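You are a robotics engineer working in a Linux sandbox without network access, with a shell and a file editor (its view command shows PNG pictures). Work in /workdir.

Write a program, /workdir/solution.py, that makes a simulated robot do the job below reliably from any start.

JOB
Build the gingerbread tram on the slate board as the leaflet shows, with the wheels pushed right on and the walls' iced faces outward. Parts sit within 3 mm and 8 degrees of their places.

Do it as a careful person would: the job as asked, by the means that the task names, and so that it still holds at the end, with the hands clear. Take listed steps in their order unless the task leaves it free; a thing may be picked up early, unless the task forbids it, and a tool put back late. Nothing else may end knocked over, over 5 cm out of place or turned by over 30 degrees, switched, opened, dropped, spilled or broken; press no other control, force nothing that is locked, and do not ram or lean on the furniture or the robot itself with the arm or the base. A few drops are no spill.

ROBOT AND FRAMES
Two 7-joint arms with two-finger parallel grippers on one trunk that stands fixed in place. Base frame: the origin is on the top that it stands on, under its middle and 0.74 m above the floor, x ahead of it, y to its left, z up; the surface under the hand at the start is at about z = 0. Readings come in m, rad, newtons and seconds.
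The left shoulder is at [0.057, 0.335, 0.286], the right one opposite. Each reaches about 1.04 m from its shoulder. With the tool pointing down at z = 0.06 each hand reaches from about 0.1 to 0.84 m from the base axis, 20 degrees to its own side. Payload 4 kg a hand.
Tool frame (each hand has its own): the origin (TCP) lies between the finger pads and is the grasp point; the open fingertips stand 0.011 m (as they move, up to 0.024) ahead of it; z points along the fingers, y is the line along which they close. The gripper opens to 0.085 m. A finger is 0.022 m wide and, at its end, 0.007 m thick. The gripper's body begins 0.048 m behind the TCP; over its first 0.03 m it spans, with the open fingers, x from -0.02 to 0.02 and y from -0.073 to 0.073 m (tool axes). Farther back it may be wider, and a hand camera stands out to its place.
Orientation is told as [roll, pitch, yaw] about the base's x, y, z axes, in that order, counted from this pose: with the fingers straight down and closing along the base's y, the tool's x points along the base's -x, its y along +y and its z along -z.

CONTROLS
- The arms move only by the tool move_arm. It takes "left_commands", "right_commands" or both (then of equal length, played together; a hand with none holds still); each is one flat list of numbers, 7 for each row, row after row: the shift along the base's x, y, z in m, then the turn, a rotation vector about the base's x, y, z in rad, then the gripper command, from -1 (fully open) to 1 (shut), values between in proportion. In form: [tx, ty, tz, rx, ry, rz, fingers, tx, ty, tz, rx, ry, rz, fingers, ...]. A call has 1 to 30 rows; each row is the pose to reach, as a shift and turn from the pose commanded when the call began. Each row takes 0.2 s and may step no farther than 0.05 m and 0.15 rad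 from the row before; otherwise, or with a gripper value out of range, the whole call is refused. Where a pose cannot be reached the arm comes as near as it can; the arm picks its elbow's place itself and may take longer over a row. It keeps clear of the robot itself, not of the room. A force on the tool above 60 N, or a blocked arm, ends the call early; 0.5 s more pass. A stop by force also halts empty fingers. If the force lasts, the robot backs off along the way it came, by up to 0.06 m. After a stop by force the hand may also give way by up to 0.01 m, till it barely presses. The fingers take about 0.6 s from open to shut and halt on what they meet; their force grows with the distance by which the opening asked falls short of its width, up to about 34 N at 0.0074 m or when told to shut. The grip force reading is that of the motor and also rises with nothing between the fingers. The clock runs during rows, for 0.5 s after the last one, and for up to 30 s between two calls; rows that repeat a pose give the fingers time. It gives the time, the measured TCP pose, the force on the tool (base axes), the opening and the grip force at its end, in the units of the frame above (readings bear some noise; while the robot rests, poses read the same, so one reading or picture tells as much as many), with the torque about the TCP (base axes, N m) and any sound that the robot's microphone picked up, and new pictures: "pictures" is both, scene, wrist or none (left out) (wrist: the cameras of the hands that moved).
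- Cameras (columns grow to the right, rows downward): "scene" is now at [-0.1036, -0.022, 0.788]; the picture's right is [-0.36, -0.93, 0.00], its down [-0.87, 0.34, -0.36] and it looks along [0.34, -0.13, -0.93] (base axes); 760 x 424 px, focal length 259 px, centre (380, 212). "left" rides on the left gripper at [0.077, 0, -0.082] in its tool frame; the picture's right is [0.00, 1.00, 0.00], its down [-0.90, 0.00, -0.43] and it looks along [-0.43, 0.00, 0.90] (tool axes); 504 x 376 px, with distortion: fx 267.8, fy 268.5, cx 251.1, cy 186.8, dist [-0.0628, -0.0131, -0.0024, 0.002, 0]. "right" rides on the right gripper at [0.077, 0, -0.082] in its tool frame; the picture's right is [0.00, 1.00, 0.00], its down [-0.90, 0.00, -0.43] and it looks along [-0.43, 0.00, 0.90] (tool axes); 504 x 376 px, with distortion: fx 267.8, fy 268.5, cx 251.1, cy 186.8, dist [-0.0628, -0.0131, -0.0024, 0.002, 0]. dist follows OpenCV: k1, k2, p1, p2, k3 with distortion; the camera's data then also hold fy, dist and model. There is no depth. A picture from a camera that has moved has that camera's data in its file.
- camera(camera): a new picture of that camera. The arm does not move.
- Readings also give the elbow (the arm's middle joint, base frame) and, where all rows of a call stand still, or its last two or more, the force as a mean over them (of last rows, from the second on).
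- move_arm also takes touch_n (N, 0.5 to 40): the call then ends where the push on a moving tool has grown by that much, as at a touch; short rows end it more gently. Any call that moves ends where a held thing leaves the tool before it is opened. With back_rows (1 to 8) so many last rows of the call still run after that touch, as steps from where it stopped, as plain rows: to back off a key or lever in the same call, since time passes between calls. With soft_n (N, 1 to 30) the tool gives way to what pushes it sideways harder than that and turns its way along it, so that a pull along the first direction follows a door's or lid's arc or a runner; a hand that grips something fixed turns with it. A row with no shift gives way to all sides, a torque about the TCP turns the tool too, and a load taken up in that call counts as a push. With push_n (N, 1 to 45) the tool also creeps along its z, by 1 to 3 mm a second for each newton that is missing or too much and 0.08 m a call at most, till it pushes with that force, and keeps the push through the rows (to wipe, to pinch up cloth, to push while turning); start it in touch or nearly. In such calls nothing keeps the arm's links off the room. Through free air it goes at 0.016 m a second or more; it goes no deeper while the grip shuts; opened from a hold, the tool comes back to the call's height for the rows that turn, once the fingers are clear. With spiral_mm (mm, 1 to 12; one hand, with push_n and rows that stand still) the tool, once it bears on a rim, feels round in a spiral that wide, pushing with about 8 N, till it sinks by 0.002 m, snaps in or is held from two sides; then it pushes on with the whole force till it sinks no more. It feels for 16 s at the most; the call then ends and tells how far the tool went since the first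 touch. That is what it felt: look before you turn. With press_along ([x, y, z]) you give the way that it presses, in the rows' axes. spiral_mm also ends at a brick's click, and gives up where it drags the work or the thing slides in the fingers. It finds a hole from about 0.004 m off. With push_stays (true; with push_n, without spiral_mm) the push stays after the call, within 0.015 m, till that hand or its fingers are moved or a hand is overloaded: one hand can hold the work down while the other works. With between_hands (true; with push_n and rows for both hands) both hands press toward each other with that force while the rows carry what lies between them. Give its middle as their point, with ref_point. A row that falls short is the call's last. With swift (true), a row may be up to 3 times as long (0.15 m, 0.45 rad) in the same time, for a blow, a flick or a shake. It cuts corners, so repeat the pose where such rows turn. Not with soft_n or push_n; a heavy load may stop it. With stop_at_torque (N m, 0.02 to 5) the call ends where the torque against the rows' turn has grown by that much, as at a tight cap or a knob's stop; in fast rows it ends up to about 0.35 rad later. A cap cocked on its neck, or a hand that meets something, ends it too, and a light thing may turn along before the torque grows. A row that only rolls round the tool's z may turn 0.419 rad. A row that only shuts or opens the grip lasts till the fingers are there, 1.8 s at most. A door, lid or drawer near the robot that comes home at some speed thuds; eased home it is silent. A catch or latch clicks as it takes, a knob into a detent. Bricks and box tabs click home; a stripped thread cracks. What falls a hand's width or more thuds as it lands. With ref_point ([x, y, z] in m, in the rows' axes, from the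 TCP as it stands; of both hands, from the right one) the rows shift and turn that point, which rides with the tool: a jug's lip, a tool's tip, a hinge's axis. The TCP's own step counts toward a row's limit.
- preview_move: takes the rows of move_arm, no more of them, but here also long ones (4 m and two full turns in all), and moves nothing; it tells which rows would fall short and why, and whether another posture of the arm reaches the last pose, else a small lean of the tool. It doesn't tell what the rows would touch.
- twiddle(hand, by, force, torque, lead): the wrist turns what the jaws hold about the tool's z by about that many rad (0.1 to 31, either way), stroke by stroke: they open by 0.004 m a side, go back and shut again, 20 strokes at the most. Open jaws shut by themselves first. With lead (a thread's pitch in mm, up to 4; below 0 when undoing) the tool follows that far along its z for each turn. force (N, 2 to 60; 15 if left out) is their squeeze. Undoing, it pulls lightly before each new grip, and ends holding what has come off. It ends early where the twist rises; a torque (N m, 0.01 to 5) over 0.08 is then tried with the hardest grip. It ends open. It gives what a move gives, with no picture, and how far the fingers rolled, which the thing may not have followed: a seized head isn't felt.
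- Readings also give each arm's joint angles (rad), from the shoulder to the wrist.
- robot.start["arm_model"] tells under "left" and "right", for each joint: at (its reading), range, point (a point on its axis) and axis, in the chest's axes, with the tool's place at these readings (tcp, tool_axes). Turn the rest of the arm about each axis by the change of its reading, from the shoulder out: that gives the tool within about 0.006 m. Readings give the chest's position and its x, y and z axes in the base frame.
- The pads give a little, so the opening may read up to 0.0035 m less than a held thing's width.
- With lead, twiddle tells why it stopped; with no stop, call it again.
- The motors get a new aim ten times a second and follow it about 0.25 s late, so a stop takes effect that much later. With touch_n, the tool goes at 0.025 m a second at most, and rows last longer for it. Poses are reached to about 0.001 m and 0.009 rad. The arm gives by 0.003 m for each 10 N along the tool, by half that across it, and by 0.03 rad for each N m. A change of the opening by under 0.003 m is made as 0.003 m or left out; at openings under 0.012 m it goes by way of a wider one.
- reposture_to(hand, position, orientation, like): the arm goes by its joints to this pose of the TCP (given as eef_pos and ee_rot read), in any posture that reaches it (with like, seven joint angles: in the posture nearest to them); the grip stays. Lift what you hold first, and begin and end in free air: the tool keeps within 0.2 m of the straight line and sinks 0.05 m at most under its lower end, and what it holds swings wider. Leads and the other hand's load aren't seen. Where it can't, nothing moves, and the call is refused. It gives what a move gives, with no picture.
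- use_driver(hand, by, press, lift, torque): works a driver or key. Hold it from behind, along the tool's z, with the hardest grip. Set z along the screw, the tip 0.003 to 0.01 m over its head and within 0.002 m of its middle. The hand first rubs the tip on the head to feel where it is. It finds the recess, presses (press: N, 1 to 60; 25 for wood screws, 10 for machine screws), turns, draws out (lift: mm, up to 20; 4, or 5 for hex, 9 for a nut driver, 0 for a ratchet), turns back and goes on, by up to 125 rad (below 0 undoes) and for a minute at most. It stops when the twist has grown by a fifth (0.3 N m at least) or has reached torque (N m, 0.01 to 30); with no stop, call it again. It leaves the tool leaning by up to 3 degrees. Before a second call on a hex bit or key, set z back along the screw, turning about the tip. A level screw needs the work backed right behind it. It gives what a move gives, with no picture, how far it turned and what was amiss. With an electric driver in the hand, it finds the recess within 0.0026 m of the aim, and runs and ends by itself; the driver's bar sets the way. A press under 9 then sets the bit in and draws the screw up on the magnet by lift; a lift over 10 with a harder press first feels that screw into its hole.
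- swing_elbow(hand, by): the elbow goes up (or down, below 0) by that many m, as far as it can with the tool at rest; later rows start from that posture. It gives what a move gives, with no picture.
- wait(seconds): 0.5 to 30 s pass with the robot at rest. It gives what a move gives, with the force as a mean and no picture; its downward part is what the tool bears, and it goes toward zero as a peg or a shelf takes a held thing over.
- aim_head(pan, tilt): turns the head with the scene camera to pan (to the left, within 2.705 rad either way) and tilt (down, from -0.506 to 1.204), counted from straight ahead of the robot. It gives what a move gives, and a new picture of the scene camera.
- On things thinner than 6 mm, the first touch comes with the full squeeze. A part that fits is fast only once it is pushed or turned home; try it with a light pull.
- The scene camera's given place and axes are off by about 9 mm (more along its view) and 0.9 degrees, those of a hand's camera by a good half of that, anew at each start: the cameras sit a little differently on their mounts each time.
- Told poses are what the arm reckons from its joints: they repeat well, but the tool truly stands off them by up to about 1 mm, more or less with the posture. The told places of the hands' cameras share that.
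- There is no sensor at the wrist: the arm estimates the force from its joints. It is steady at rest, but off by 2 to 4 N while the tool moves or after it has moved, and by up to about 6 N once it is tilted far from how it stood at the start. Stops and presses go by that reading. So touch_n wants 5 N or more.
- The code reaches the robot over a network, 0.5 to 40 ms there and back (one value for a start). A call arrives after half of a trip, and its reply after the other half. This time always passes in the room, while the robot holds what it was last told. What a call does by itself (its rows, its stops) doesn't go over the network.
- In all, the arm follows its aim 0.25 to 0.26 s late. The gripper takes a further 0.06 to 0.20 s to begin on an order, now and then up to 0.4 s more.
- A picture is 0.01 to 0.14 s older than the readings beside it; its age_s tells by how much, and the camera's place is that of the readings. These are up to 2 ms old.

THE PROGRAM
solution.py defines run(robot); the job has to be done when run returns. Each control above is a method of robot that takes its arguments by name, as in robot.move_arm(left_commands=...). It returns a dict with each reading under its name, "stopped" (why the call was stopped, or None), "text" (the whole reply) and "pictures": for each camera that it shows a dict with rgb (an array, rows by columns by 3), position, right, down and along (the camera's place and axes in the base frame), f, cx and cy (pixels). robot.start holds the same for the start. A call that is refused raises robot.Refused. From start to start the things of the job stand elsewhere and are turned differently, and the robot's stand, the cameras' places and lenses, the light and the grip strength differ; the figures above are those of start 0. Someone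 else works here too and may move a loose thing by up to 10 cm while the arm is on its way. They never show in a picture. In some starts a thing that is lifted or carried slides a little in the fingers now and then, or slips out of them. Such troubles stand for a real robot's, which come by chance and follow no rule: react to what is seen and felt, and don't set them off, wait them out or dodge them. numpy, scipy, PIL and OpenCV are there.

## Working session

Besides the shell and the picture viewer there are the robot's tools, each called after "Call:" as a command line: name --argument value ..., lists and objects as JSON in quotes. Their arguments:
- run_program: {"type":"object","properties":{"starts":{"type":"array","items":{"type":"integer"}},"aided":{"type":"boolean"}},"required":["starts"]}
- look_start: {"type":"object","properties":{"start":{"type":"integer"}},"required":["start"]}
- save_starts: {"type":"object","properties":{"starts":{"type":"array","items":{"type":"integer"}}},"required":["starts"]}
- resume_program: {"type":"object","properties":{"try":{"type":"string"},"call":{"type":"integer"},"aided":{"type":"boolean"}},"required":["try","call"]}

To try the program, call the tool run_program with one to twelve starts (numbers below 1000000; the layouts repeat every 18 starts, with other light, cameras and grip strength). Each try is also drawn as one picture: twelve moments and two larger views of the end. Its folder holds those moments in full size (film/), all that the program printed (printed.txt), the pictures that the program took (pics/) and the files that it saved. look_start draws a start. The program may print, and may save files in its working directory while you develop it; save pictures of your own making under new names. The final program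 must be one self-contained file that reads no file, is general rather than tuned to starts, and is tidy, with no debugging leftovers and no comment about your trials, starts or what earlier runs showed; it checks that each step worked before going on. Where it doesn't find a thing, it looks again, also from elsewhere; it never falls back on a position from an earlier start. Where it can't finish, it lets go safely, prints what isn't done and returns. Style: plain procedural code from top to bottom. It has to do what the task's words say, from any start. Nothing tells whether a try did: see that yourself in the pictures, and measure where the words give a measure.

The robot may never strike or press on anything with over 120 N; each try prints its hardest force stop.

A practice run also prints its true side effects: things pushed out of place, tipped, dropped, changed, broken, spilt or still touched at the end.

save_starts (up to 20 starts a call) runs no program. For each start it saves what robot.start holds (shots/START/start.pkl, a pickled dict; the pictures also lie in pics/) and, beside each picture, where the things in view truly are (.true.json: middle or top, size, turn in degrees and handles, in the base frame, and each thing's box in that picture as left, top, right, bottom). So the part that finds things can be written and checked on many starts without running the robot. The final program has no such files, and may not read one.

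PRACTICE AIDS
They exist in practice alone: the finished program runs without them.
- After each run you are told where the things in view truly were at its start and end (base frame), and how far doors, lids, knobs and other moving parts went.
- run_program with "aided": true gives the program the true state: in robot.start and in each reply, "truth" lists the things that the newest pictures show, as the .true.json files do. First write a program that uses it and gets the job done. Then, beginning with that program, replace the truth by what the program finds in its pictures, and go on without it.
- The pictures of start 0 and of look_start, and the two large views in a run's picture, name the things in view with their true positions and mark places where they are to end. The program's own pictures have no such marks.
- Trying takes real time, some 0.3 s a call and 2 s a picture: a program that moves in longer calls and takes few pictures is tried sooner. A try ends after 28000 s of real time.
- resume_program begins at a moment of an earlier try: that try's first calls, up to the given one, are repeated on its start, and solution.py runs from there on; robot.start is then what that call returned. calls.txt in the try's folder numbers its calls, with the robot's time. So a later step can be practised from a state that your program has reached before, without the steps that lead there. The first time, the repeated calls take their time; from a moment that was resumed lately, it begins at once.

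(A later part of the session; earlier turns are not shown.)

```bash
cd /workdir; cat src/a_geom.py src/b_parts.py
```

```text
import heapq
import itertools

import cv2
import numpy as np
from scipy.optimize import least_squares
from scipy.spatial import KDTree
from scipy.spatial.transform import Rotation

MM = 0.001


# ---------------------------------------------------------------- frames

def frame(x=0.0, y=0.0, z=0.0, yaw=0.0, pitch=0.0, roll=0.0):
    pose = np.eye(4)
    pose[:3, :3] = Rotation.from_euler('xyz', [roll, pitch, yaw]).as_matrix()
    pose[:3, 3] = x, y, z
    return pose


def nudge(six):
    """The frame of a shift (three numbers) and a rotation vector (three more)."""
    pose = np.eye(4)
    pose[:3, :3] = cv2.Rodrigues(np.array(six[3:], float))[0]
    pose[:3, 3] = six[:3]
    return pose


def inv(pose):
    return np.linalg.inv(pose)


def place(pose, points):
    return np.asarray(points) @ pose[:3, :3].T + pose[:3, 3]


def yaw_of(pose):
    return np.arctan2(pose[1, 0], pose[0, 0])


def wrap(angle, period=2 * np.pi):
    return (angle + period / 2) % period - period / 2


def norm(vectors):
    return np.linalg.norm(vectors, axis=-1)


# ---------------------------------------------------------------- solid models

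COLOURS = {
    'table': (180, 180, 180), 'ginger': (162, 97, 52), 'wood': (183, 145, 97), 'red': (185, 50, 45),
    'chocolate': (80, 52, 38), 'icing': (225, 223, 216), 'slate': (64, 66, 70), 'yellow': (235, 175, 48),
    'blue': (118, 138, 168), 'hollow': (60, 48, 40), 'red hollow': (58, 8, 7), 'finger': (60, 60, 60)}
PAINTS = list(COLOURS)
PALETTE = np.array(list(COLOURS.values()), float)
PLANE_AXES = {'x': [1, 2, 0], 'y': [0, 2, 1], 'z': [0, 1, 2]}


def rectangle(length, width, u=0.0, v=0.0, radius=0.0):
    if not radius:
        return [(u + a * length / 2, v + b * width / 2) for a, b in ((1, 1), (-1, 1), (-1, -1), (1, -1))]
    return [(cu + radius * np.cos(t), cv + radius * np.sin(t))
            for k, (cu, cv) in enumerate(rectangle(length - 2 * radius, width - 2 * radius, u, v))
            for t in np.linspace(k, k + 1, 5) * np.pi / 2]


def circle(diameter, u=0.0, v=0.0, sides=24):
    turns = np.arange(sides) * 2 * np.pi / sides
    return np.c_[u + diameter / 2 * np.cos(turns), v + diameter / 2 * np.sin(turns)]


def mirrored(half):
    return list(half) + [(-u, v) for u, v in reversed(half)]


def prism(paint, outline, axis, low, high, blunt=0.0):
    """An outline (mm) in the plane of the two other axes, drawn out along one axis; blunt is the edges' radius."""
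    start = np.array(outline, float) * MM
    if np.sum(start[:, 0] * np.roll(start[:, 1], -1) - start[:, 1] * np.roll(start[:, 0], -1)) < 0:
        start = start[::-1]
    side = np.roll(start, -1, 0) - start
    low, high = sorted((low * MM, high * MM))
    return {'paint': PAINTS.index(paint), 'axes': PLANE_AXES[axis], 'start': start, 'side': side, 'blunt': blunt * MM,
            'out': np.c_[side[:, 1], -side[:, 0]] / norm(side)[:, None],
            'low': np.r_[start.min(0), low], 'high': np.r_[start.max(0), high]}


def model(*prisms, spacing=1.3 * MM):
    """A solid, with points along its edges: place, direction and the normals of the two faces that meet there."""
    edges, blunt = [], []
    for p in prisms:
        low, high = p['low'][2], p['high'][2]
        back = np.argsort(p['axes'])
        for k, (start, side, out) in enumerate(zip(p['start'], p['side'], p['out'])):
            lines = [([*start, low], [*side, 0], [0, 0, -1]), ([*start, high], [*side, 0], [0, 0, 1]),
                     ([*start, low], [0, 0, high - low], [*p['out'][k - 1], 0])]
            for begin, span, second in lines[:3 if high - low > 2 * MM else 2]:
                count = max(1, int(norm(span) / spacing))
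                edges += [np.array([np.add(begin, np.multiply(span, (i + 0.5) / count)), span / norm(span),
                                    [*out, 0], second])[:, back] for i in range(count)]
                blunt += [p['blunt']] * count
    edges = np.array(edges)
    return {'prisms': prisms, 'edges': edges, 'blunt': np.array(blunt),
            'low': edges[:, 0].min(0), 'high': edges[:, 0].max(0)}


def seen_points(solid, chosen, eye):
    """Where the chosen edge points appear to be from the eye, as the edges are rounded."""
    point, along, first, second = solid['edges'][chosen].transpose(1, 0, 2)
    rim = np.sum(first * (eye - point), 1) * np.sum(second * (eye - point), 1) < 0
    outward = np.where(rim[:, None], np.cross(along, eye - point), first + second)
    outward *= (np.sign(np.sum(outward * (first + second), 1)) / norm(outward))[:, None]
    corner = (first + second) / (1 + np.sum(first * second, 1, keepdims=True))
    return point + solid['blunt'][chosen, None] * (outward - corner)


def crosses_box(eye, rays, low, high):
    a, b = (low - eye) / rays, (high - eye) / rays
    return np.maximum(np.minimum(a, b).max(1), 0) <= np.maximum(a, b).min(1) + 1e-6


def hit_prism(p, eye, rays):
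    """Depth and face normal where rays meet a prism, all in the prism's own axes."""
    depth, normal = np.full(len(rays), np.inf), np.zeros((len(rays), 3))
    front = np.sum((eye[:2] - p['start']) * p['out'], 1) > 0
    if front.any():
        start, side, out = p['start'][front], p['side'][front], p['out'][front]
        t = np.sum((start - eye[:2]) * out, 1) / np.minimum(rays[:, :2] @ out.T, -1e-9)
        along = (np.sum((eye[:2] - start) * side, 1) + t * (rays[:, :2] @ side.T)) / np.sum(side ** 2, 1)
        height = eye[2] + t * rays[:, 2:]
        t[(along < 0) | (along > 1) | (height < p['low'][2]) | (height > p['high'][2])] = np.inf
        depth, normal[:, :2] = t.min(1), out[t.argmin(1)]
    cap = np.clip(eye[2], p['low'][2], p['high'][2])
    t = (cap - eye[2]) / rays[:, 2]
    u, v = (eye[k] + t[:, None] * rays[:, k:k + 1] - p['start'][:, k] for k in (0, 1))
    crossed = ((v < 0) != (v < p['side'][:, 1])) & ((v * p['side'][:, 0] > u * p['side'][:, 1]) == (p['side'][:, 1] > 0))
    inside = (crossed.sum(1) % 2 == 1) & (t > 0)
    depth[inside], normal[inside] = t[inside], (0, 0, np.sign(eye[2] - cap))
    return depth, normal


def cast(bodies, eye, rays):
    """Depth, paint and shade of what rays meet first among the bodies, each a (model, pose)."""
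    depth, paint, shade = np.full(len(rays), np.inf), np.zeros(len(rays), int), np.ones(len(rays))
    for solid, pose in bodies:
        own_eye, own_rays = place(inv(pose), eye), rays @ pose[:3, :3] + 1e-12
        near = np.flatnonzero(crosses_box(own_eye, own_rays, solid['low'], solid['high']))
        for p in solid['prisms'] if len(near) else ():
            axes = p['axes']
            some = near[crosses_box(own_eye[axes], own_rays[near][:, axes], p['low'], p['high'])]
            if len(some):
                t, normal = hit_prism(p, own_eye[axes], own_rays[some][:, axes])
                first = t < depth[some]
                some = some[first]
                depth[some], paint[some] = t[first], p['paint']
                shade[some] = 0.65 + 0.35 * (normal[first] @ pose[2, axes]).clip(0, 1)
    return depth, paint, shade


# ---------------------------------------------------------------- pictures

def project(view, points, camera=None):
    local = place(inv(view['camera'] if camera is None else camera), points)
    x, y = (local[..., k] / np.maximum(local[..., 2], 0.005) for k in (0, 1))
    k1, k2, p1, p2 = view['dist'][:4]
    r2 = np.minimum(x * x + y * y, 2.0)
    radial = 1 + k1 * r2 + k2 * r2 * r2
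    x, y = x * radial + 2 * p1 * x * y + p2 * (r2 + 2 * x * x), y * radial + p1 * (r2 + 2 * y * y) + 2 * p2 * x * y
    lens = view['lens']
    return np.stack([x * lens[0, 0] + lens[0, 2], y * lens[1, 1] + lens[1, 2]], -1)


def rays_through(view, pixels):
    flat = cv2.undistortPoints(np.array(pixels, float).reshape(-1, 1, 2), view['lens'], view['dist'])[:, 0]
    return np.c_[flat, np.ones(len(flat))] @ view['camera'][:3, :3].T


def within(view, pixels, margin=0):
    rows, columns = view['rgb'].shape[:2]
    return np.all((pixels >= margin) & (pixels <= (columns - 1 - margin, rows - 1 - margin)), -1)


def sample(image, pixels):
    pixels = pixels.astype(np.float32)
    return cv2.remap(image, pixels[..., 0], pixels[..., 1], cv2.INTER_CUBIC, borderMode=cv2.BORDER_REPLICATE)


def tones(rgb):
    """Brightness and two hue figures, scaled so that one is a usual stray within a paint."""
    r, g, b = np.moveaxis(np.log(np.maximum(rgb, 0) + 14), -1, 0)
    return np.stack([(r + g + b) / 3 / 0.45, (r - g) / 0.13, (g - b) / 0.2], -1)


def white_balanced(rgb):
    """The picture scaled so that the bright, nearly grey table top has its nominal colour."""
    rgb = rgb.astype(np.float32)
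    some = rgb[::4, ::4].reshape(-1, 3) + 1
    grey = some[(some.max(1) < 1.45 * some.min(1)) & (some[:, 1] < 1.07 * some[:, 0])]
    grey = grey[grey.sum(1) >= 0.6 * np.percentile(grey.sum(1), 95)] if len(grey) else some
    unclipped = grey[grey.max(1) < 250]
    hue = np.median((unclipped / unclipped.mean(1, keepdims=True)) if len(unclipped) else np.ones((1, 3)), 0)
    return (rgb * PALETTE[0] / (hue * np.median(grey))).astype(np.float32)


def match_edges(view, solid, pose, others, reach):
    """Finds the solid's visible edges in the picture, within reach (px) of where the pose puts them."""
    eye = view['camera'][:3, 3]
    edges = solid['edges']
    sight = place(inv(pose), eye) - edges[:, 0]
    facing = np.einsum('nkj,nj->nk', edges[:, 2:], sight) > 0
    rim = facing[:, 0] != facing[:, 1]
    crease = facing.all(1) & (np.abs((edges[:, 2] - edges[:, 3]) @ pose[2, :3]) > 0.7)
    points = place(pose, edges[:, 0])
    pixels = project(view, points)
    step = project(view, points + MM * edges[:, 1] @ pose[:3, :3].T) - pixels
    density = np.minimum(norm(step) * 1.3 / 2.5, 1) * (rim | crease) * within(view, pixels, 4)
    keep = np.flatnonzero(np.diff(np.floor(np.cumsum(np.r_[0, density]))) > 0)
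    found = {'chosen': keep[:0], 'points': np.zeros((0, 3)), 'normal': np.zeros((0, 2)), 'offset': np.zeros(0),
             'weight': np.zeros(0), 'expected': 0}
    if not len(keep):
        return found
    points, pixels = points[keep], pixels[keep]
    normal = step[keep, ::-1] * (1, -1) / norm(step[keep])[:, None]
    beside = [rays_through(view, pixels + k * normal) for k in (-2.4, -0.6, 0.6, 2.4)]
    depth, paint, shade = (a.reshape(5, -1) for a in cast([(solid, pose), *others], eye, np.vstack([points - eye, *beside])))
    colour = PALETTE[paint] * shade[..., None]
    usable = (((1 - depth[0]) * norm(points - eye) < 0.6 * MM) & (paint[1:] < PAINTS.index('finger')).all(0)
              & (paint[1] == paint[2]) & (paint[3] == paint[4]) & (norm(colour[3] - colour[2]) > 35)
              & (crease[keep] | (paint[2] != paint[3])))
    if not usable.any():
        return found
    same_paint = (paint[2] == paint[3])[usable]
    keep, normal, before, after = keep[usable], normal[usable], colour[2, usable], colour[3, usable]
    points = seen_points(solid, keep, place(inv(pose), eye))
    pixels = project(view, place(pose, points))

    shifts = np.arange(-reach - 2.5, reach + 2.6, 0.5)
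    line = pixels[:, None] + shifts[:, None] * normal[:, None]
    profile = sum(sample(view['rgb'], line + k * normal[:, None, ::-1] * (1, -1)) for k in (-1, 0, 1)) / 3
    change = (profile[:, 3:-1] - profile[:, 1:-3] + profile[:, 4:] - profile[:, :-4]) / 3
    slope = np.einsum('nsc,nc->ns', change, (after - before) / norm(after - before)[:, None])
    seen = tones(profile)
    unlike = [np.sum((seen[:, part] - tones(side)[:, None]) ** 2, -1)
              for part, side in ((slice(1, -9), before), (slice(9, -1), after))]
    middle, left, right = slope[:, 3:-3], slope[:, 2:-4], slope[:, 4:-2]
    peak = (middle >= left) & (middle > right) & (middle > 4)
    score = peak * np.sqrt(np.abs(middle)) * np.exp(-0.5 * (shifts[5:-5] / (reach + 1)) ** 2)
    likeness = 1 / (1 + unlike[0] / 5) / (1 + unlike[1] / 5)
    best = np.arange(len(score)), (score * likeness).argmax(1)
    good = peak[best] & (likeness[best] > 0.06)
    exact = shifts[5:-5][best[1]] + 0.25 * (left - right)[best] / np.minimum((left + right - 2 * middle)[best], -1e-6)
    weight = np.minimum(middle[best] / 18, 1) * np.minimum(likeness[best] / 0.25, 1) * np.where(same_paint, 0.5, 1)
    return {'chosen': keep[good], 'points': points[good], 'normal': normal[good], 'weight': weight[good],
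            'offset': (np.sum(pixels * normal, 1) + exact)[good], 'expected': len(keep)}


def misfit(view, found, pose, camera=None):
    """How far (px) the pose puts each matched edge point off its edge in the picture."""
    return np.sum(project(view, place(pose, found['points']), camera) * found['normal'], 1) - found['offset']


def solve(errors, weight, start, spread, tolerance):
    """Robust least squares on errors(x) in px, with x drawn toward zero by its spread."""
    x = start.copy()
    for _ in range(2):
        now = errors(x)
        slopes = np.array([(errors(x + 1e-6 * e) - now) / 1e-6 for e in np.eye(len(x))]).T * spread
        step = np.zeros(len(x))
        for k in range(8):
            trust = (weight / 0.6 / (1 + ((now + slopes @ step) / (tolerance * (1 + 2 * 0.6 ** k))) ** 2)) ** 2
            normal = slopes.T @ (slopes * trust[:, None]) + np.eye(len(x))
            step = -np.linalg.solve(normal, slopes.T @ (trust * now) + x / spread)
        x = x + step * spread
    return x


# ---------------------------------------------------------------- the kit (mm)

def band(width, low, high, u=0.0):
    return rectangle(width, high - low, u, (low + high) / 2)


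def at(x=0.0, y=0.0, z=0.0, yaw=0.0, pitch=0.0, roll=0.0):
    """A frame given in mm and degrees."""
    return frame(x * MM, y * MM, z * MM, *np.radians([yaw, pitch, roll]))


BOTH = (1, -1)
BOARD = model(
    prism('slate', rectangle(230.2, 130.1), 'z', 0, 14.7, 3),
    prism('ginger', rectangle(110, 28.2), 'z', 13, 46, 0.8),
    *[prism('icing', rectangle(216.6, 3.4, 0, s * 20), 'z', 14.7, 15) for s in BOTH],
    *[prism('icing', circle(6, s * 32, 31.4), 'y', -28.7, 28.7, 0.6) for s in BOTH],
    *[prism('icing', circle(6, s * 32), 'z', 46, 58.5, 0.6) for s in BOTH])
WHEEL = model(
    prism('chocolate', circle(28), 'y', -5.3, 5.3, 1),
    *[prism('icing', circle(21), 'y', s * 5.3, s * 5.6) for s in BOTH],
    *[prism('chocolate', circle(16.3), 'y', s * 5.3, s * 5.62) for s in BOTH])
FLOOR = model(
    prism('ginger', rectangle(176, 54, radius=8), 'z', 0, 10),
    prism('red', rectangle(40, 24, radius=3), 'z', 10, 24, 3),
    *[prism('hollow', circle(6.5, s * 32), 'z', z, z + 0.02) for s in BOTH for z in (-0.02, 10)],
    *[prism('hollow', rectangle(6.4, 24.5, s * 70), 'z', z, z + 0.02) for s in BOTH for z in (-0.02, 10)])
END_WALL = model(
    prism('ginger', mirrored([(12, -14), (12, 0), (37, 0), (37, 60), (26.5, 60), (26.5, 29.5), (19.5, 29.5),
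                              (19.5, 60), (12, 60), (12, 76)]), 'y', -3, 3, 0.3),
    prism('icing', band(35.3, 29.6, 57.3), 'y', 3, 3.05),
    prism('blue', band(28.2, 33.2, 53.6), 'y', 3, 3.07),
    prism('yellow', band(35.3, 2.5, 29.6), 'y', 3, 3.05))
SIDE_WALL = model(
    prism('ginger', mirrored([(66.5, 0), (66.5, 30.5), (73.5, 30.5), (73.5, 0), (84, 0), (84, 60)]), 'y', -3, 3, 0.3),
    prism('icing', band(129, 29.5, 57.3), 'y', 3, 3.05),
    *[prism('blue', band(16, 33.4, 53.4, k * 20.65), 'y', 3, 3.07) for k in np.arange(6) - 2.5],
    prism('yellow', band(129, 2.5, 29.5), 'y', 3, 3.05))
ROOF = model(
    prism('ginger', rectangle(176, 56, radius=8), 'z', 0, 6),
    prism('icing', rectangle(96.3, 30.3, radius=8), 'z', 6, 20),
    prism('hollow', rectangle(16.5, 6.5), 'z', 20, 20.02),
    *[prism('icing', rectangle(116, 7, 0, s * 21.5), 'z', 6, 6.3) for s in BOTH],
    *[prism('hollow', rectangle(7.2, 25, s * 70), 'z', z, z + 0.02) for s in BOTH for z in (-0.02, 6)])
FIGURE_TWO = [(-8.6, 11), (-8.1, 13), (-6.5, 14.2), (-4.7, 14.6), (-2.6, 14.1), (-1.2, 12.8), (-0.8, 11.1), (-1.4, 9.2),
              (-5.4, 5.1), (-0.7, 5.1), (-0.7, 3.2), (-8.8, 3.2), (-7.9, 5.8), (-3.4, 10), (-3.2, 11.8), (-4.7, 12.7),
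              (-6, 12.1), (-6.3, 10.8)]
ROUTE_NUMBER = [('icing', FIGURE_TWO, 7.55),
                ('icing', circle(7.2, 4.2, 11.2, 14), 7.55), ('icing', circle(7.7, 4.2, 6.35, 14), 7.55),
                ('red', circle(2.85, 4.2, 11.4, 8), 7.57), ('red', circle(3.35, 4.2, 6.3, 8), 7.57)]
SIGN = model(
    prism('red', rectangle(34, 15, radius=2.3), 'z', 0, 18, 0.2),
    prism('red hollow', rectangle(24.6, 6.6), 'z', -0.02, 0),
    *[prism(paint, np.multiply(outline, (-s, 1)), 'y', s * 7.5, s * top) for s in BOTH for paint, outline, top in ROUTE_NUMBER])
PANTOGRAPH = model(
    prism('chocolate', mirrored([(8, -13), (8, 0), (10.5, 0), (25, 19), (9, 38)]), 'y', -2.9, 2.9),
    *[prism('icing', [(14.8, 19), (0, 31.4), (-14.8, 19), (0, 6.6)], 'y', s * 2.9, s * 3.1) for s in BOTH])
LEAFLET = model(prism('table', [(0, 0), (153, 265), (193, 0)], 'y', -210, 210), spacing=0.05)
LEAFLET_PRINT = model(
    prism('slate', band(121, 11, 79, -101), 'x', -0.2, 0),
    prism('icing', band(48, 32, 59, -101), 'x', -0.4, 0),
    *[prism('ginger', band(21, 30, 61, s * 35 - 101), 'x', -0.3, 0) for s in BOTH],
    prism('slate', [(147, 39), (81, 13), (55, 36), (120, 62)], 'x', -0.2, 0),
    prism('slate', [(195, 221), (132, 194), (106, 216), (169, 241)], 'x', -0.2, 0))


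def holder(length, width, height, slot=0.0, places=()):
    return model(prism('wood', rectangle(length, width), 'z', 0, height),
                 *[prism('hollow', rectangle(slot, 6.6, x, y), 'z', height, height + 0.02) for x, y in places])


# Things that stand on the table, each with the parts that it holds at first.
STANDING = {
    'board': (BOARD, {}), 'floor': (FLOOR, {}), 'roof': (ROOF, {}),
    'side wall holder': (holder(190, 84, 20, 169, [(0, 26), (0, -26)]),
                         {'side wall 1': (SIDE_WALL, at(0, 26, 6)), 'side wall 2': (SIDE_WALL, at(0, -26, 6))}),
    'end wall holder': (holder(200, 44, 22, 24.6, [(60, 0), (-60, 0)]),
                        {'end wall 1': (END_WALL, at(60, 0, 22)), 'end wall 2': (END_WALL, at(-60, 0, 22))}),
    'wheel holder': (holder(130, 84, 12), {f'wheel {k + 1}': (WHEEL, at(x, y, 19.5))
                                           for k, (x, y) in enumerate(rectangle(70, 50))}),
    'pantograph holder': (holder(56, 44, 20, 16.6, [(0, 0)]), {'pantograph': (PANTOGRAPH, at(0, 0, 20))}),
    'sign 1': (SIGN, {}), 'sign 2': (SIGN, {}), 'leaflet': (LEAFLET, {'print': (LEAFLET_PRINT, at(pitch=30))})}

# The head's post and the two arms' feet, with the room that the robot leaves around them.
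ROBOT_POSTS = model(prism('finger', circle(96), 'z', 0, 700), prism('finger', rectangle(190, 62, -20), 'z', 80, 112),
                    prism('finger', [(0, 100), (-45, 100), (-170, 800), (-100, 800)], 'y', -28, 28),
                    *[prism('finger', circle(140, 60, s * 330), 'z', 0, 700) for s in BOTH], spacing=1)
WRIST = model(prism('finger', circle(104), 'z', -320, -70), prism('finger', rectangle(70, 56, 72), 'z', -118, -60), spacing=1)
DOWN = np.diag([-1.0, 1.0, -1.0, 1.0])


def fingertip_lead(width):
    """How far the fingertips stand ahead of the TCP at this opening."""
    return 0.024 - 0.013 * (min(max(width, 0), 0.085) / 0.085) ** 2.3


def gripper(width):
    """The fingers and their links in the tool frame, for what they hide from the hand's camera."""
    gap, tip = width / 2 / MM, fingertip_lead(width) / MM
    pad = [(gap - 0.6, tip + 0.8), (gap + 7.2, tip + 0.8), (gap + 14.5, tip - 8), (gap + 15, tip - 39), (gap - 0.6, tip - 39)]
    links = [(gap - 0.6, tip - 36), (gap + 18, tip - 30), (gap + 36, tip - 37), (78, -70), (0, -70), (0, -50)]
    return model(*[prism('finger', [(s * y, z) for y, z in outline], 'x', -half, half)
                   for s in BOTH for outline, half in ((pad, 11.8), (links, 16))], spacing=1)
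```

```bash
cd /workdir; cat src/c_see.py
```

```text
# ---------------------------------------------------------------- finding things in a picture

INDEPENDENT_POINTS = 100
TABLE = ((-0.1, -0.65), (0.75, 0.65))
# How bright a paint may appear, the sheen on it, and how unusual that is for a thing and for the table.
SHADES = ((1.1, 0, 0, 0), (0.8, 0, 0, 0), (0.58, 0, 0, 0.7), (0.42, 0, 0.7, 2.5), (0.3, 0, 1.5, 5), (0.2, 0, 3, 8),
          (0.5, 18, 0.5, 2), (0.75, 28, 0.7, 0), (0.9, 50, 1.5, 0))


def make_view(picture, mount):
    u, _, v = np.linalg.svd(np.c_[picture['right'], picture['down'], picture['along']])
    told = np.eye(4)
    told[:3, :3], told[:3, 3] = u @ v, picture['position']
    lens = np.array([[picture['f'], 0, picture['cx']], [0, picture.get('fy', picture['f']), picture['cy']], [0, 0, 1]])
    return {'rgb': white_balanced(picture['rgb']), 'told': told, 'camera': told @ mount, 'lens': lens,
            'dist': np.array(picture.get('dist', np.zeros(5)), float), 'hidden': []}


def paint_shares(view):
    """For each pixel, how likely it shows each paint."""
    if 'shares' not in view:
        seen = tones(view['rgb'])
        odds = np.stack([np.exp(-0.35 * np.sum((seen - tone) ** 2, -1)) + 1e-9
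                         for tone in tones(PALETTE[:PAINTS.index('hollow')] * 0.85).astype(np.float32)], -1)
        odds[..., 0] += odds[..., PAINTS.index('icing')]
        odds[..., PAINTS.index('icing')] = 0
        view['shares'] = odds / (odds.sum(-1, keepdims=True) + 0.003)
    return view['shares']


def level_grid(centre, half, step):
    ticks = np.arange(-half, half + 1) * step
    return np.stack([*np.meshgrid(centre[0] + ticks, centre[1] + ticks), np.full((len(ticks),) * 2, centre[2])], -1)


def moved(bodies, pose):
    return [(solid, pose @ own) for solid, own in bodies]


def corners(bodies):
    return np.vstack([place(pose, np.stack(np.meshgrid(*zip(solid['low'], solid['high'])), -1).reshape(-1, 3))
                      for solid, pose in bodies])


def edge_points(bodies):
    return np.vstack([place(pose, solid['edges'][:, 0]) for solid, pose in bodies])


def search(view, bodies, centre, radius, yaws):
    """Slides and turns a coloured drawing of the bodies over the table around centre. Gives (score, pose) by rank."""
    bodies = [(solid, own) for solid, own in bodies if any(p['paint'] for p in solid['prisms'])]
    eye, box = view['camera'][:3, 3], corners(bodies)
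    height = np.ptp(box[:, 2])
    middle = np.array([centre[0], centre[1], box[:, 2].max() - height / 2])
    size = norm(box[:, :2]).max() + height / 2 * min(norm(middle[:2] - eye[:2]) / (eye[2] - middle[2]), 2)
    step = max(size / 26, 1.5 * MM)
    half, slack = int(size / step) + 4, int(radius / step) + 1
    window = level_grid(middle, half + slack, step)
    pixels = project(view, window)
    known_depth, known_paint, _ = (a.reshape(window.shape[:2]) for a in cast(view['hidden'], eye, window.reshape(-1, 3) - eye))
    blind = ~within(view, pixels) | (known_depth < 1) | (known_paint == bodies[0][0]['prisms'][0]['paint'])
    shares = paint_shares(view)[tuple(np.where(blind[..., None], 0, pixels + 0.5).astype(int).T[::-1])].transpose(1, 0, 2)
    shares[blind] = 0.35
    rays = level_grid(middle, half, step).reshape(-1, 3) - eye
    results = []
    for yaw in yaws:
        depth, paint, _ = (a.reshape(2 * half + 1, -1) for a in cast(moved(bodies, frame(*middle[:2], 0, yaw)), eye, rays))
        inside = np.isfinite(depth)
        paint[paint == PAINTS.index('icing')] = 0
        masks = {k: (inside & (paint == k)).astype(np.float32) for k in set(paint[inside]) if k < PAINTS.index('hollow')}
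        main = max(masks, key=lambda k: masks[k].sum() * (k > 0))
        if shares[..., main][~blind].sum() < 0.15 * masks[main].sum():
            return []
        around = cv2.dilate(inside.astype(np.float32), np.ones((7, 7))) - inside
        terms = [(shares[..., k], mask) for k, mask in masks.items()]
        terms.append((np.where(blind, 0.35, 0.5 + 0.5 * shares[..., 0] - 0.5 * shares[..., main]), around))
        means = [cv2.matchTemplate(np.ascontiguousarray(share, np.float32), mask / mask.sum(), cv2.TM_CCORR)
                 for share, mask in terms]
        score = np.exp(np.average(np.log(0.05 + np.array(means)), 0, [mask.sum() ** 0.3 for _, mask in terms]))
        peaks = np.argwhere(score == cv2.dilate(score, np.ones((9, 9))))
        for row, column in sorted(peaks, key=lambda p: -score[tuple(p)])[:3]:
            results.append((score[row, column], frame(*window[row + half, column + half, :2], 0, yaw)))
    return sorted(results, key=lambda result: -result[0])


def search_table(view, bodies, yaws):
    """The same over the whole table; one result for each spot."""
    results = [result for x in np.arange(0.08, 0.6, 0.16) for y in np.arange(-0.56, 0.6, 0.16)
               for result in search(view, bodies, (x, y), 0.085, yaws)]
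    spots = []
    for score, pose in sorted(results, key=lambda result: -result[0]):
        if len(spots) < 3 and all(norm(pose[:2, 3] - known[:2, 3]) > 0.04 for _, known in spots):
            spots.append((score, pose))
    return spots


def with_gains(view, known):
    """The view with, for each pixel, the known bodies' depth and how much better than they each paint accounts for it."""
    seen = tones(cv2.GaussianBlur(view['rgb'], None, 0.6))[..., None, :]
    costs = np.full((*seen.shape[:2], len(PAINTS)), 9, np.float32)
    for shade, sheen, on_things, on_table in SHADES:
        rarity = np.float32([on_table] + [on_things] * (len(PAINTS) - 1))
        costs = np.minimum(costs, np.square(seen - np.float32(tones(PALETTE * shade + sheen))) @ np.float32([3, 1, 1]) + rarity)
    costs[..., PAINTS.index('finger')] = 0
    eye, shape = view['camera'][:3, 3], costs.shape[:2]
    rays = rays_through(view, np.stack(np.meshgrid(*map(np.arange, shape[::-1])), -1))
    depth, paint, _ = cast([*known, *view['hidden'], (ROBOT_POSTS, np.eye(4))], eye, rays)
    ground = eye[:2] + rays[:, :2] * (eye[2] / np.maximum(-rays[:, 2:], 1e-6))
    printed = cast([body for body in known if body[0] is LEAFLET], eye, rays)[0] < depth + 0.01
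    paint[np.where(np.isinf(depth), (ground != ground.clip(*TABLE)).any(1), printed)] = PAINTS.index('finger')
    near = cv2.dilate(np.uint8(paint.reshape(shape)[..., None] == np.arange(len(PAINTS))), np.ones((5, 5)))
    return dict(view, depth=depth.reshape(shape), gains=(np.where(near, costs, 9).min(-1, keepdims=True) - costs).clip(-4, 4))


def pixels_of(view, points):
    """The rows and columns at which points appear, and whether the known bodies leave them in sight."""
    pixels = project(view, points)
    inside = within(view, pixels)
    columns, rows = np.moveaxis((pixels * inside[..., None] + 0.5).astype(int), -1, 0)
    return rows, columns, inside & (place(inv(view['camera']), points)[..., 2] < view['depth'][rows, columns])


def strays(views, solid, centre, radius):
    """The likeliest points around centre where the pictures agree on something of the solid's colours that isn't known."""
    size, step = norm(solid['high'] - solid['low']), radius / 80
    paints = [p['paint'] for p in solid['prisms'] if p['paint'] < PAINTS.index('hollow')]
    grids = np.float32([level_grid((*centre[:2], z), 80, step) for z in np.arange(0.003, 0.17, 0.006)])
    signs, sights = [], 0
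    for view in views:
        rows, columns, in_sight = pixels_of(view, grids)
        signs.append(np.clip(view['gains'][..., paints].max(-1) - 1, 0, 3)[rows, columns] / 3 * in_sight)
        sights += in_sight
    agreement = (np.sum(signs, 0) - np.max(signs, 0)) / np.maximum(sights - 1, 1)
    agreement = np.array([cv2.GaussianBlur(level, None, size / 6 / step) for level in agreement])
    agreement /= 1 + (norm(grids[..., :2] - centre[:2]) / radius) ** 2
    points = []
    while len(points) < 2 and agreement.max() > 0.02:
        points.append(grids[np.unravel_index(agreement.argmax(), agreement.shape)])
        NOTE('stray', points[-1] / MM, float(agreement.max()))
        agreement[norm(grids[..., :2] - points[-1][:2]) < size] = 0
    return points


def skin(solid):
    """Points spread over the solid as seen from its six sides, each with its paint and its area as an outward vector."""
    size, pieces = solid['high'] - solid['low'], []
    for axis, side in itertools.product(range(3), BOTH):
        counts = np.where(np.arange(3) == axis, 1, np.ceil(size / (size @ np.roll(size, 1) / 170) ** 0.5))
        cells = np.stack(np.meshgrid(*[(np.arange(count) + 0.5) / count for count in counts]), -1).reshape(-1, 3)
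        outward = side * np.eye(3)[axis]
        rays = solid['low'] + cells * size - 50 * outward
        depth, paint, _ = cast([(solid, np.eye(4))], 50 * outward, rays)
        pieces += [(50 * outward + d * ray, p, outward * np.prod(size / counts) / size[axis])
                   for d, ray, p in zip(depth, rays, paint) if np.isfinite(d)]
    return [np.array(column) for column in zip(*pieces)]


def gain(views, surface, turns, shifts):
    """For each of many poses of a solid with this skin, how much better the pictures are accounted for with it there."""
    points, paints, areas = surface
    points, areas = points @ turns.transpose(0, 2, 1) + shifts[:, None], areas @ turns.transpose(0, 2, 1)
    total = np.sum((points[..., 2] < -2 * MM) * norm(areas), 1) * -15 * len(views)
    for view in views:
        rows, columns, in_sight = pixels_of(view, points)
        sight = view['camera'][:3, 3] - points
        solid_angles = np.maximum(np.sum(areas * sight, -1), 0) / norm(sight) ** 3
        total += np.sum(view['gains'][rows, columns, paints] * in_sight * solid_angles, 1)
    return total


def tumble(views, solid, point):
    """Tries the solid in many attitudes around the point and improves each by chance steps. Gives the best poses."""
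    chance, surface = np.random.default_rng(0), skin(solid)
    size, middle = norm(solid['high'] - solid['low']), (solid['low'] + solid['high']) / 2
    surface[0] -= middle
    flat = Rotation.from_euler('zxz', np.c_[chance.integers(4, size=(600, 2)) * np.pi / 2, chance.uniform(0, 2 * np.pi, 600)])
    turns = np.r_[flat.as_matrix(), Rotation.from_quat(chance.normal(size=(600, 4))).as_matrix()]
    shifts = point + chance.normal(size=(len(turns), 3)) * size / 10
    scores = gain(views, surface, turns, shifts)
    for keep, reach in ((600, 1), (300, 0.7), (100, 0.45), (40, 0.25), (20, 0.12)):
        turns, shifts, scores = (values[np.argsort(-scores)[:keep]] for values in (turns, shifts, scores))
        for _ in range(int(180 / keep ** 0.5)):
            step = chance.normal(size=(keep, 6)) * (chance.random((keep, 6)) < 0.5) * reach
            trial = Rotation.from_rotvec(step[:, 3:] * 0.4).as_matrix() @ turns, shifts + step[:, :3] * size / 10
            better = (new := gain(views, surface, *trial)) > scores
            turns[better], shifts[better], scores[better] = trial[0][better], trial[1][better], new[better]
    return [nudge([*shifts[k], *Rotation.from_matrix(turns[k]).as_rotvec()]) @ frame(*-middle) for k in np.argsort(-scores)]


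def refine(views, bodies, guess, spread, others=(), reaches=(6, 3, 2)):
    """Fits the pose of a rigid group of bodies to the edges in the views.

    spread says how far the pose may be from the guess: three shifts and three turns, in its own axes.
    Gives the pose, the share of the expected edge points that agree with it, and their number."""
    x, spread = np.zeros(6), np.array(spread, float)
    for reach in reaches:
        posed = moved(bodies, guess @ nudge(x))
        matches = [(view, own, match_edges(view, *posed[k], [*posed[:k], *posed[k + 1:], *others, *view['hidden']], reach))
                   for view in views for k, (_, own) in enumerate(bodies)]

        def errors(six):
            pose = guess @ nudge(six)
            return np.concatenate([misfit(view, found, pose @ own) for view, own, found in matches])

        weight = np.concatenate([found['weight'] for _, _, found in matches])
        weight = weight / max(len(weight) / INDEPENDENT_POINTS, 1) ** 0.5
        x = solve(errors, weight, x, spread, max(reach / 3, 0.6))
    agreeing = int(np.sum(np.abs(errors(x)) < 1.0))
    expected = sum(found['expected'] for _, _, found in matches)
    return {'pose': guess @ nudge(x), 'share': agreeing / max(expected, 1), 'count': agreeing}


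def favour(views, bodies, instead, others):
    """The share of the telling pixels that speak for the bodies, not for what may be there instead; a half if they are few."""
    votes = [True, False] * 40
    for view in views:
        outline = project(view, corners([*bodies, *instead]))
        pixels = np.stack(np.meshgrid(*np.linspace(outline.min(0), outline.max(0), 50).T), -1).reshape(-1, 2)
        pixels = pixels[within(view, pixels)]
        if len(pixels):
            rays, seen = rays_through(view, pixels), tones(sample(view['rgb'], pixels[None])[0])
            drawings = [cast([*some, *others, *view['hidden']], view['camera'][:3, 3], rays) for some in (bodies, instead)]
            first, second = (tones(PALETTE[paint] * shade[:, None]) for _, paint, shade in drawings)
            votes += list((norm(seen - first) < norm(seen - second))[norm(first - second) > 1.5])
    return np.mean(votes)
```

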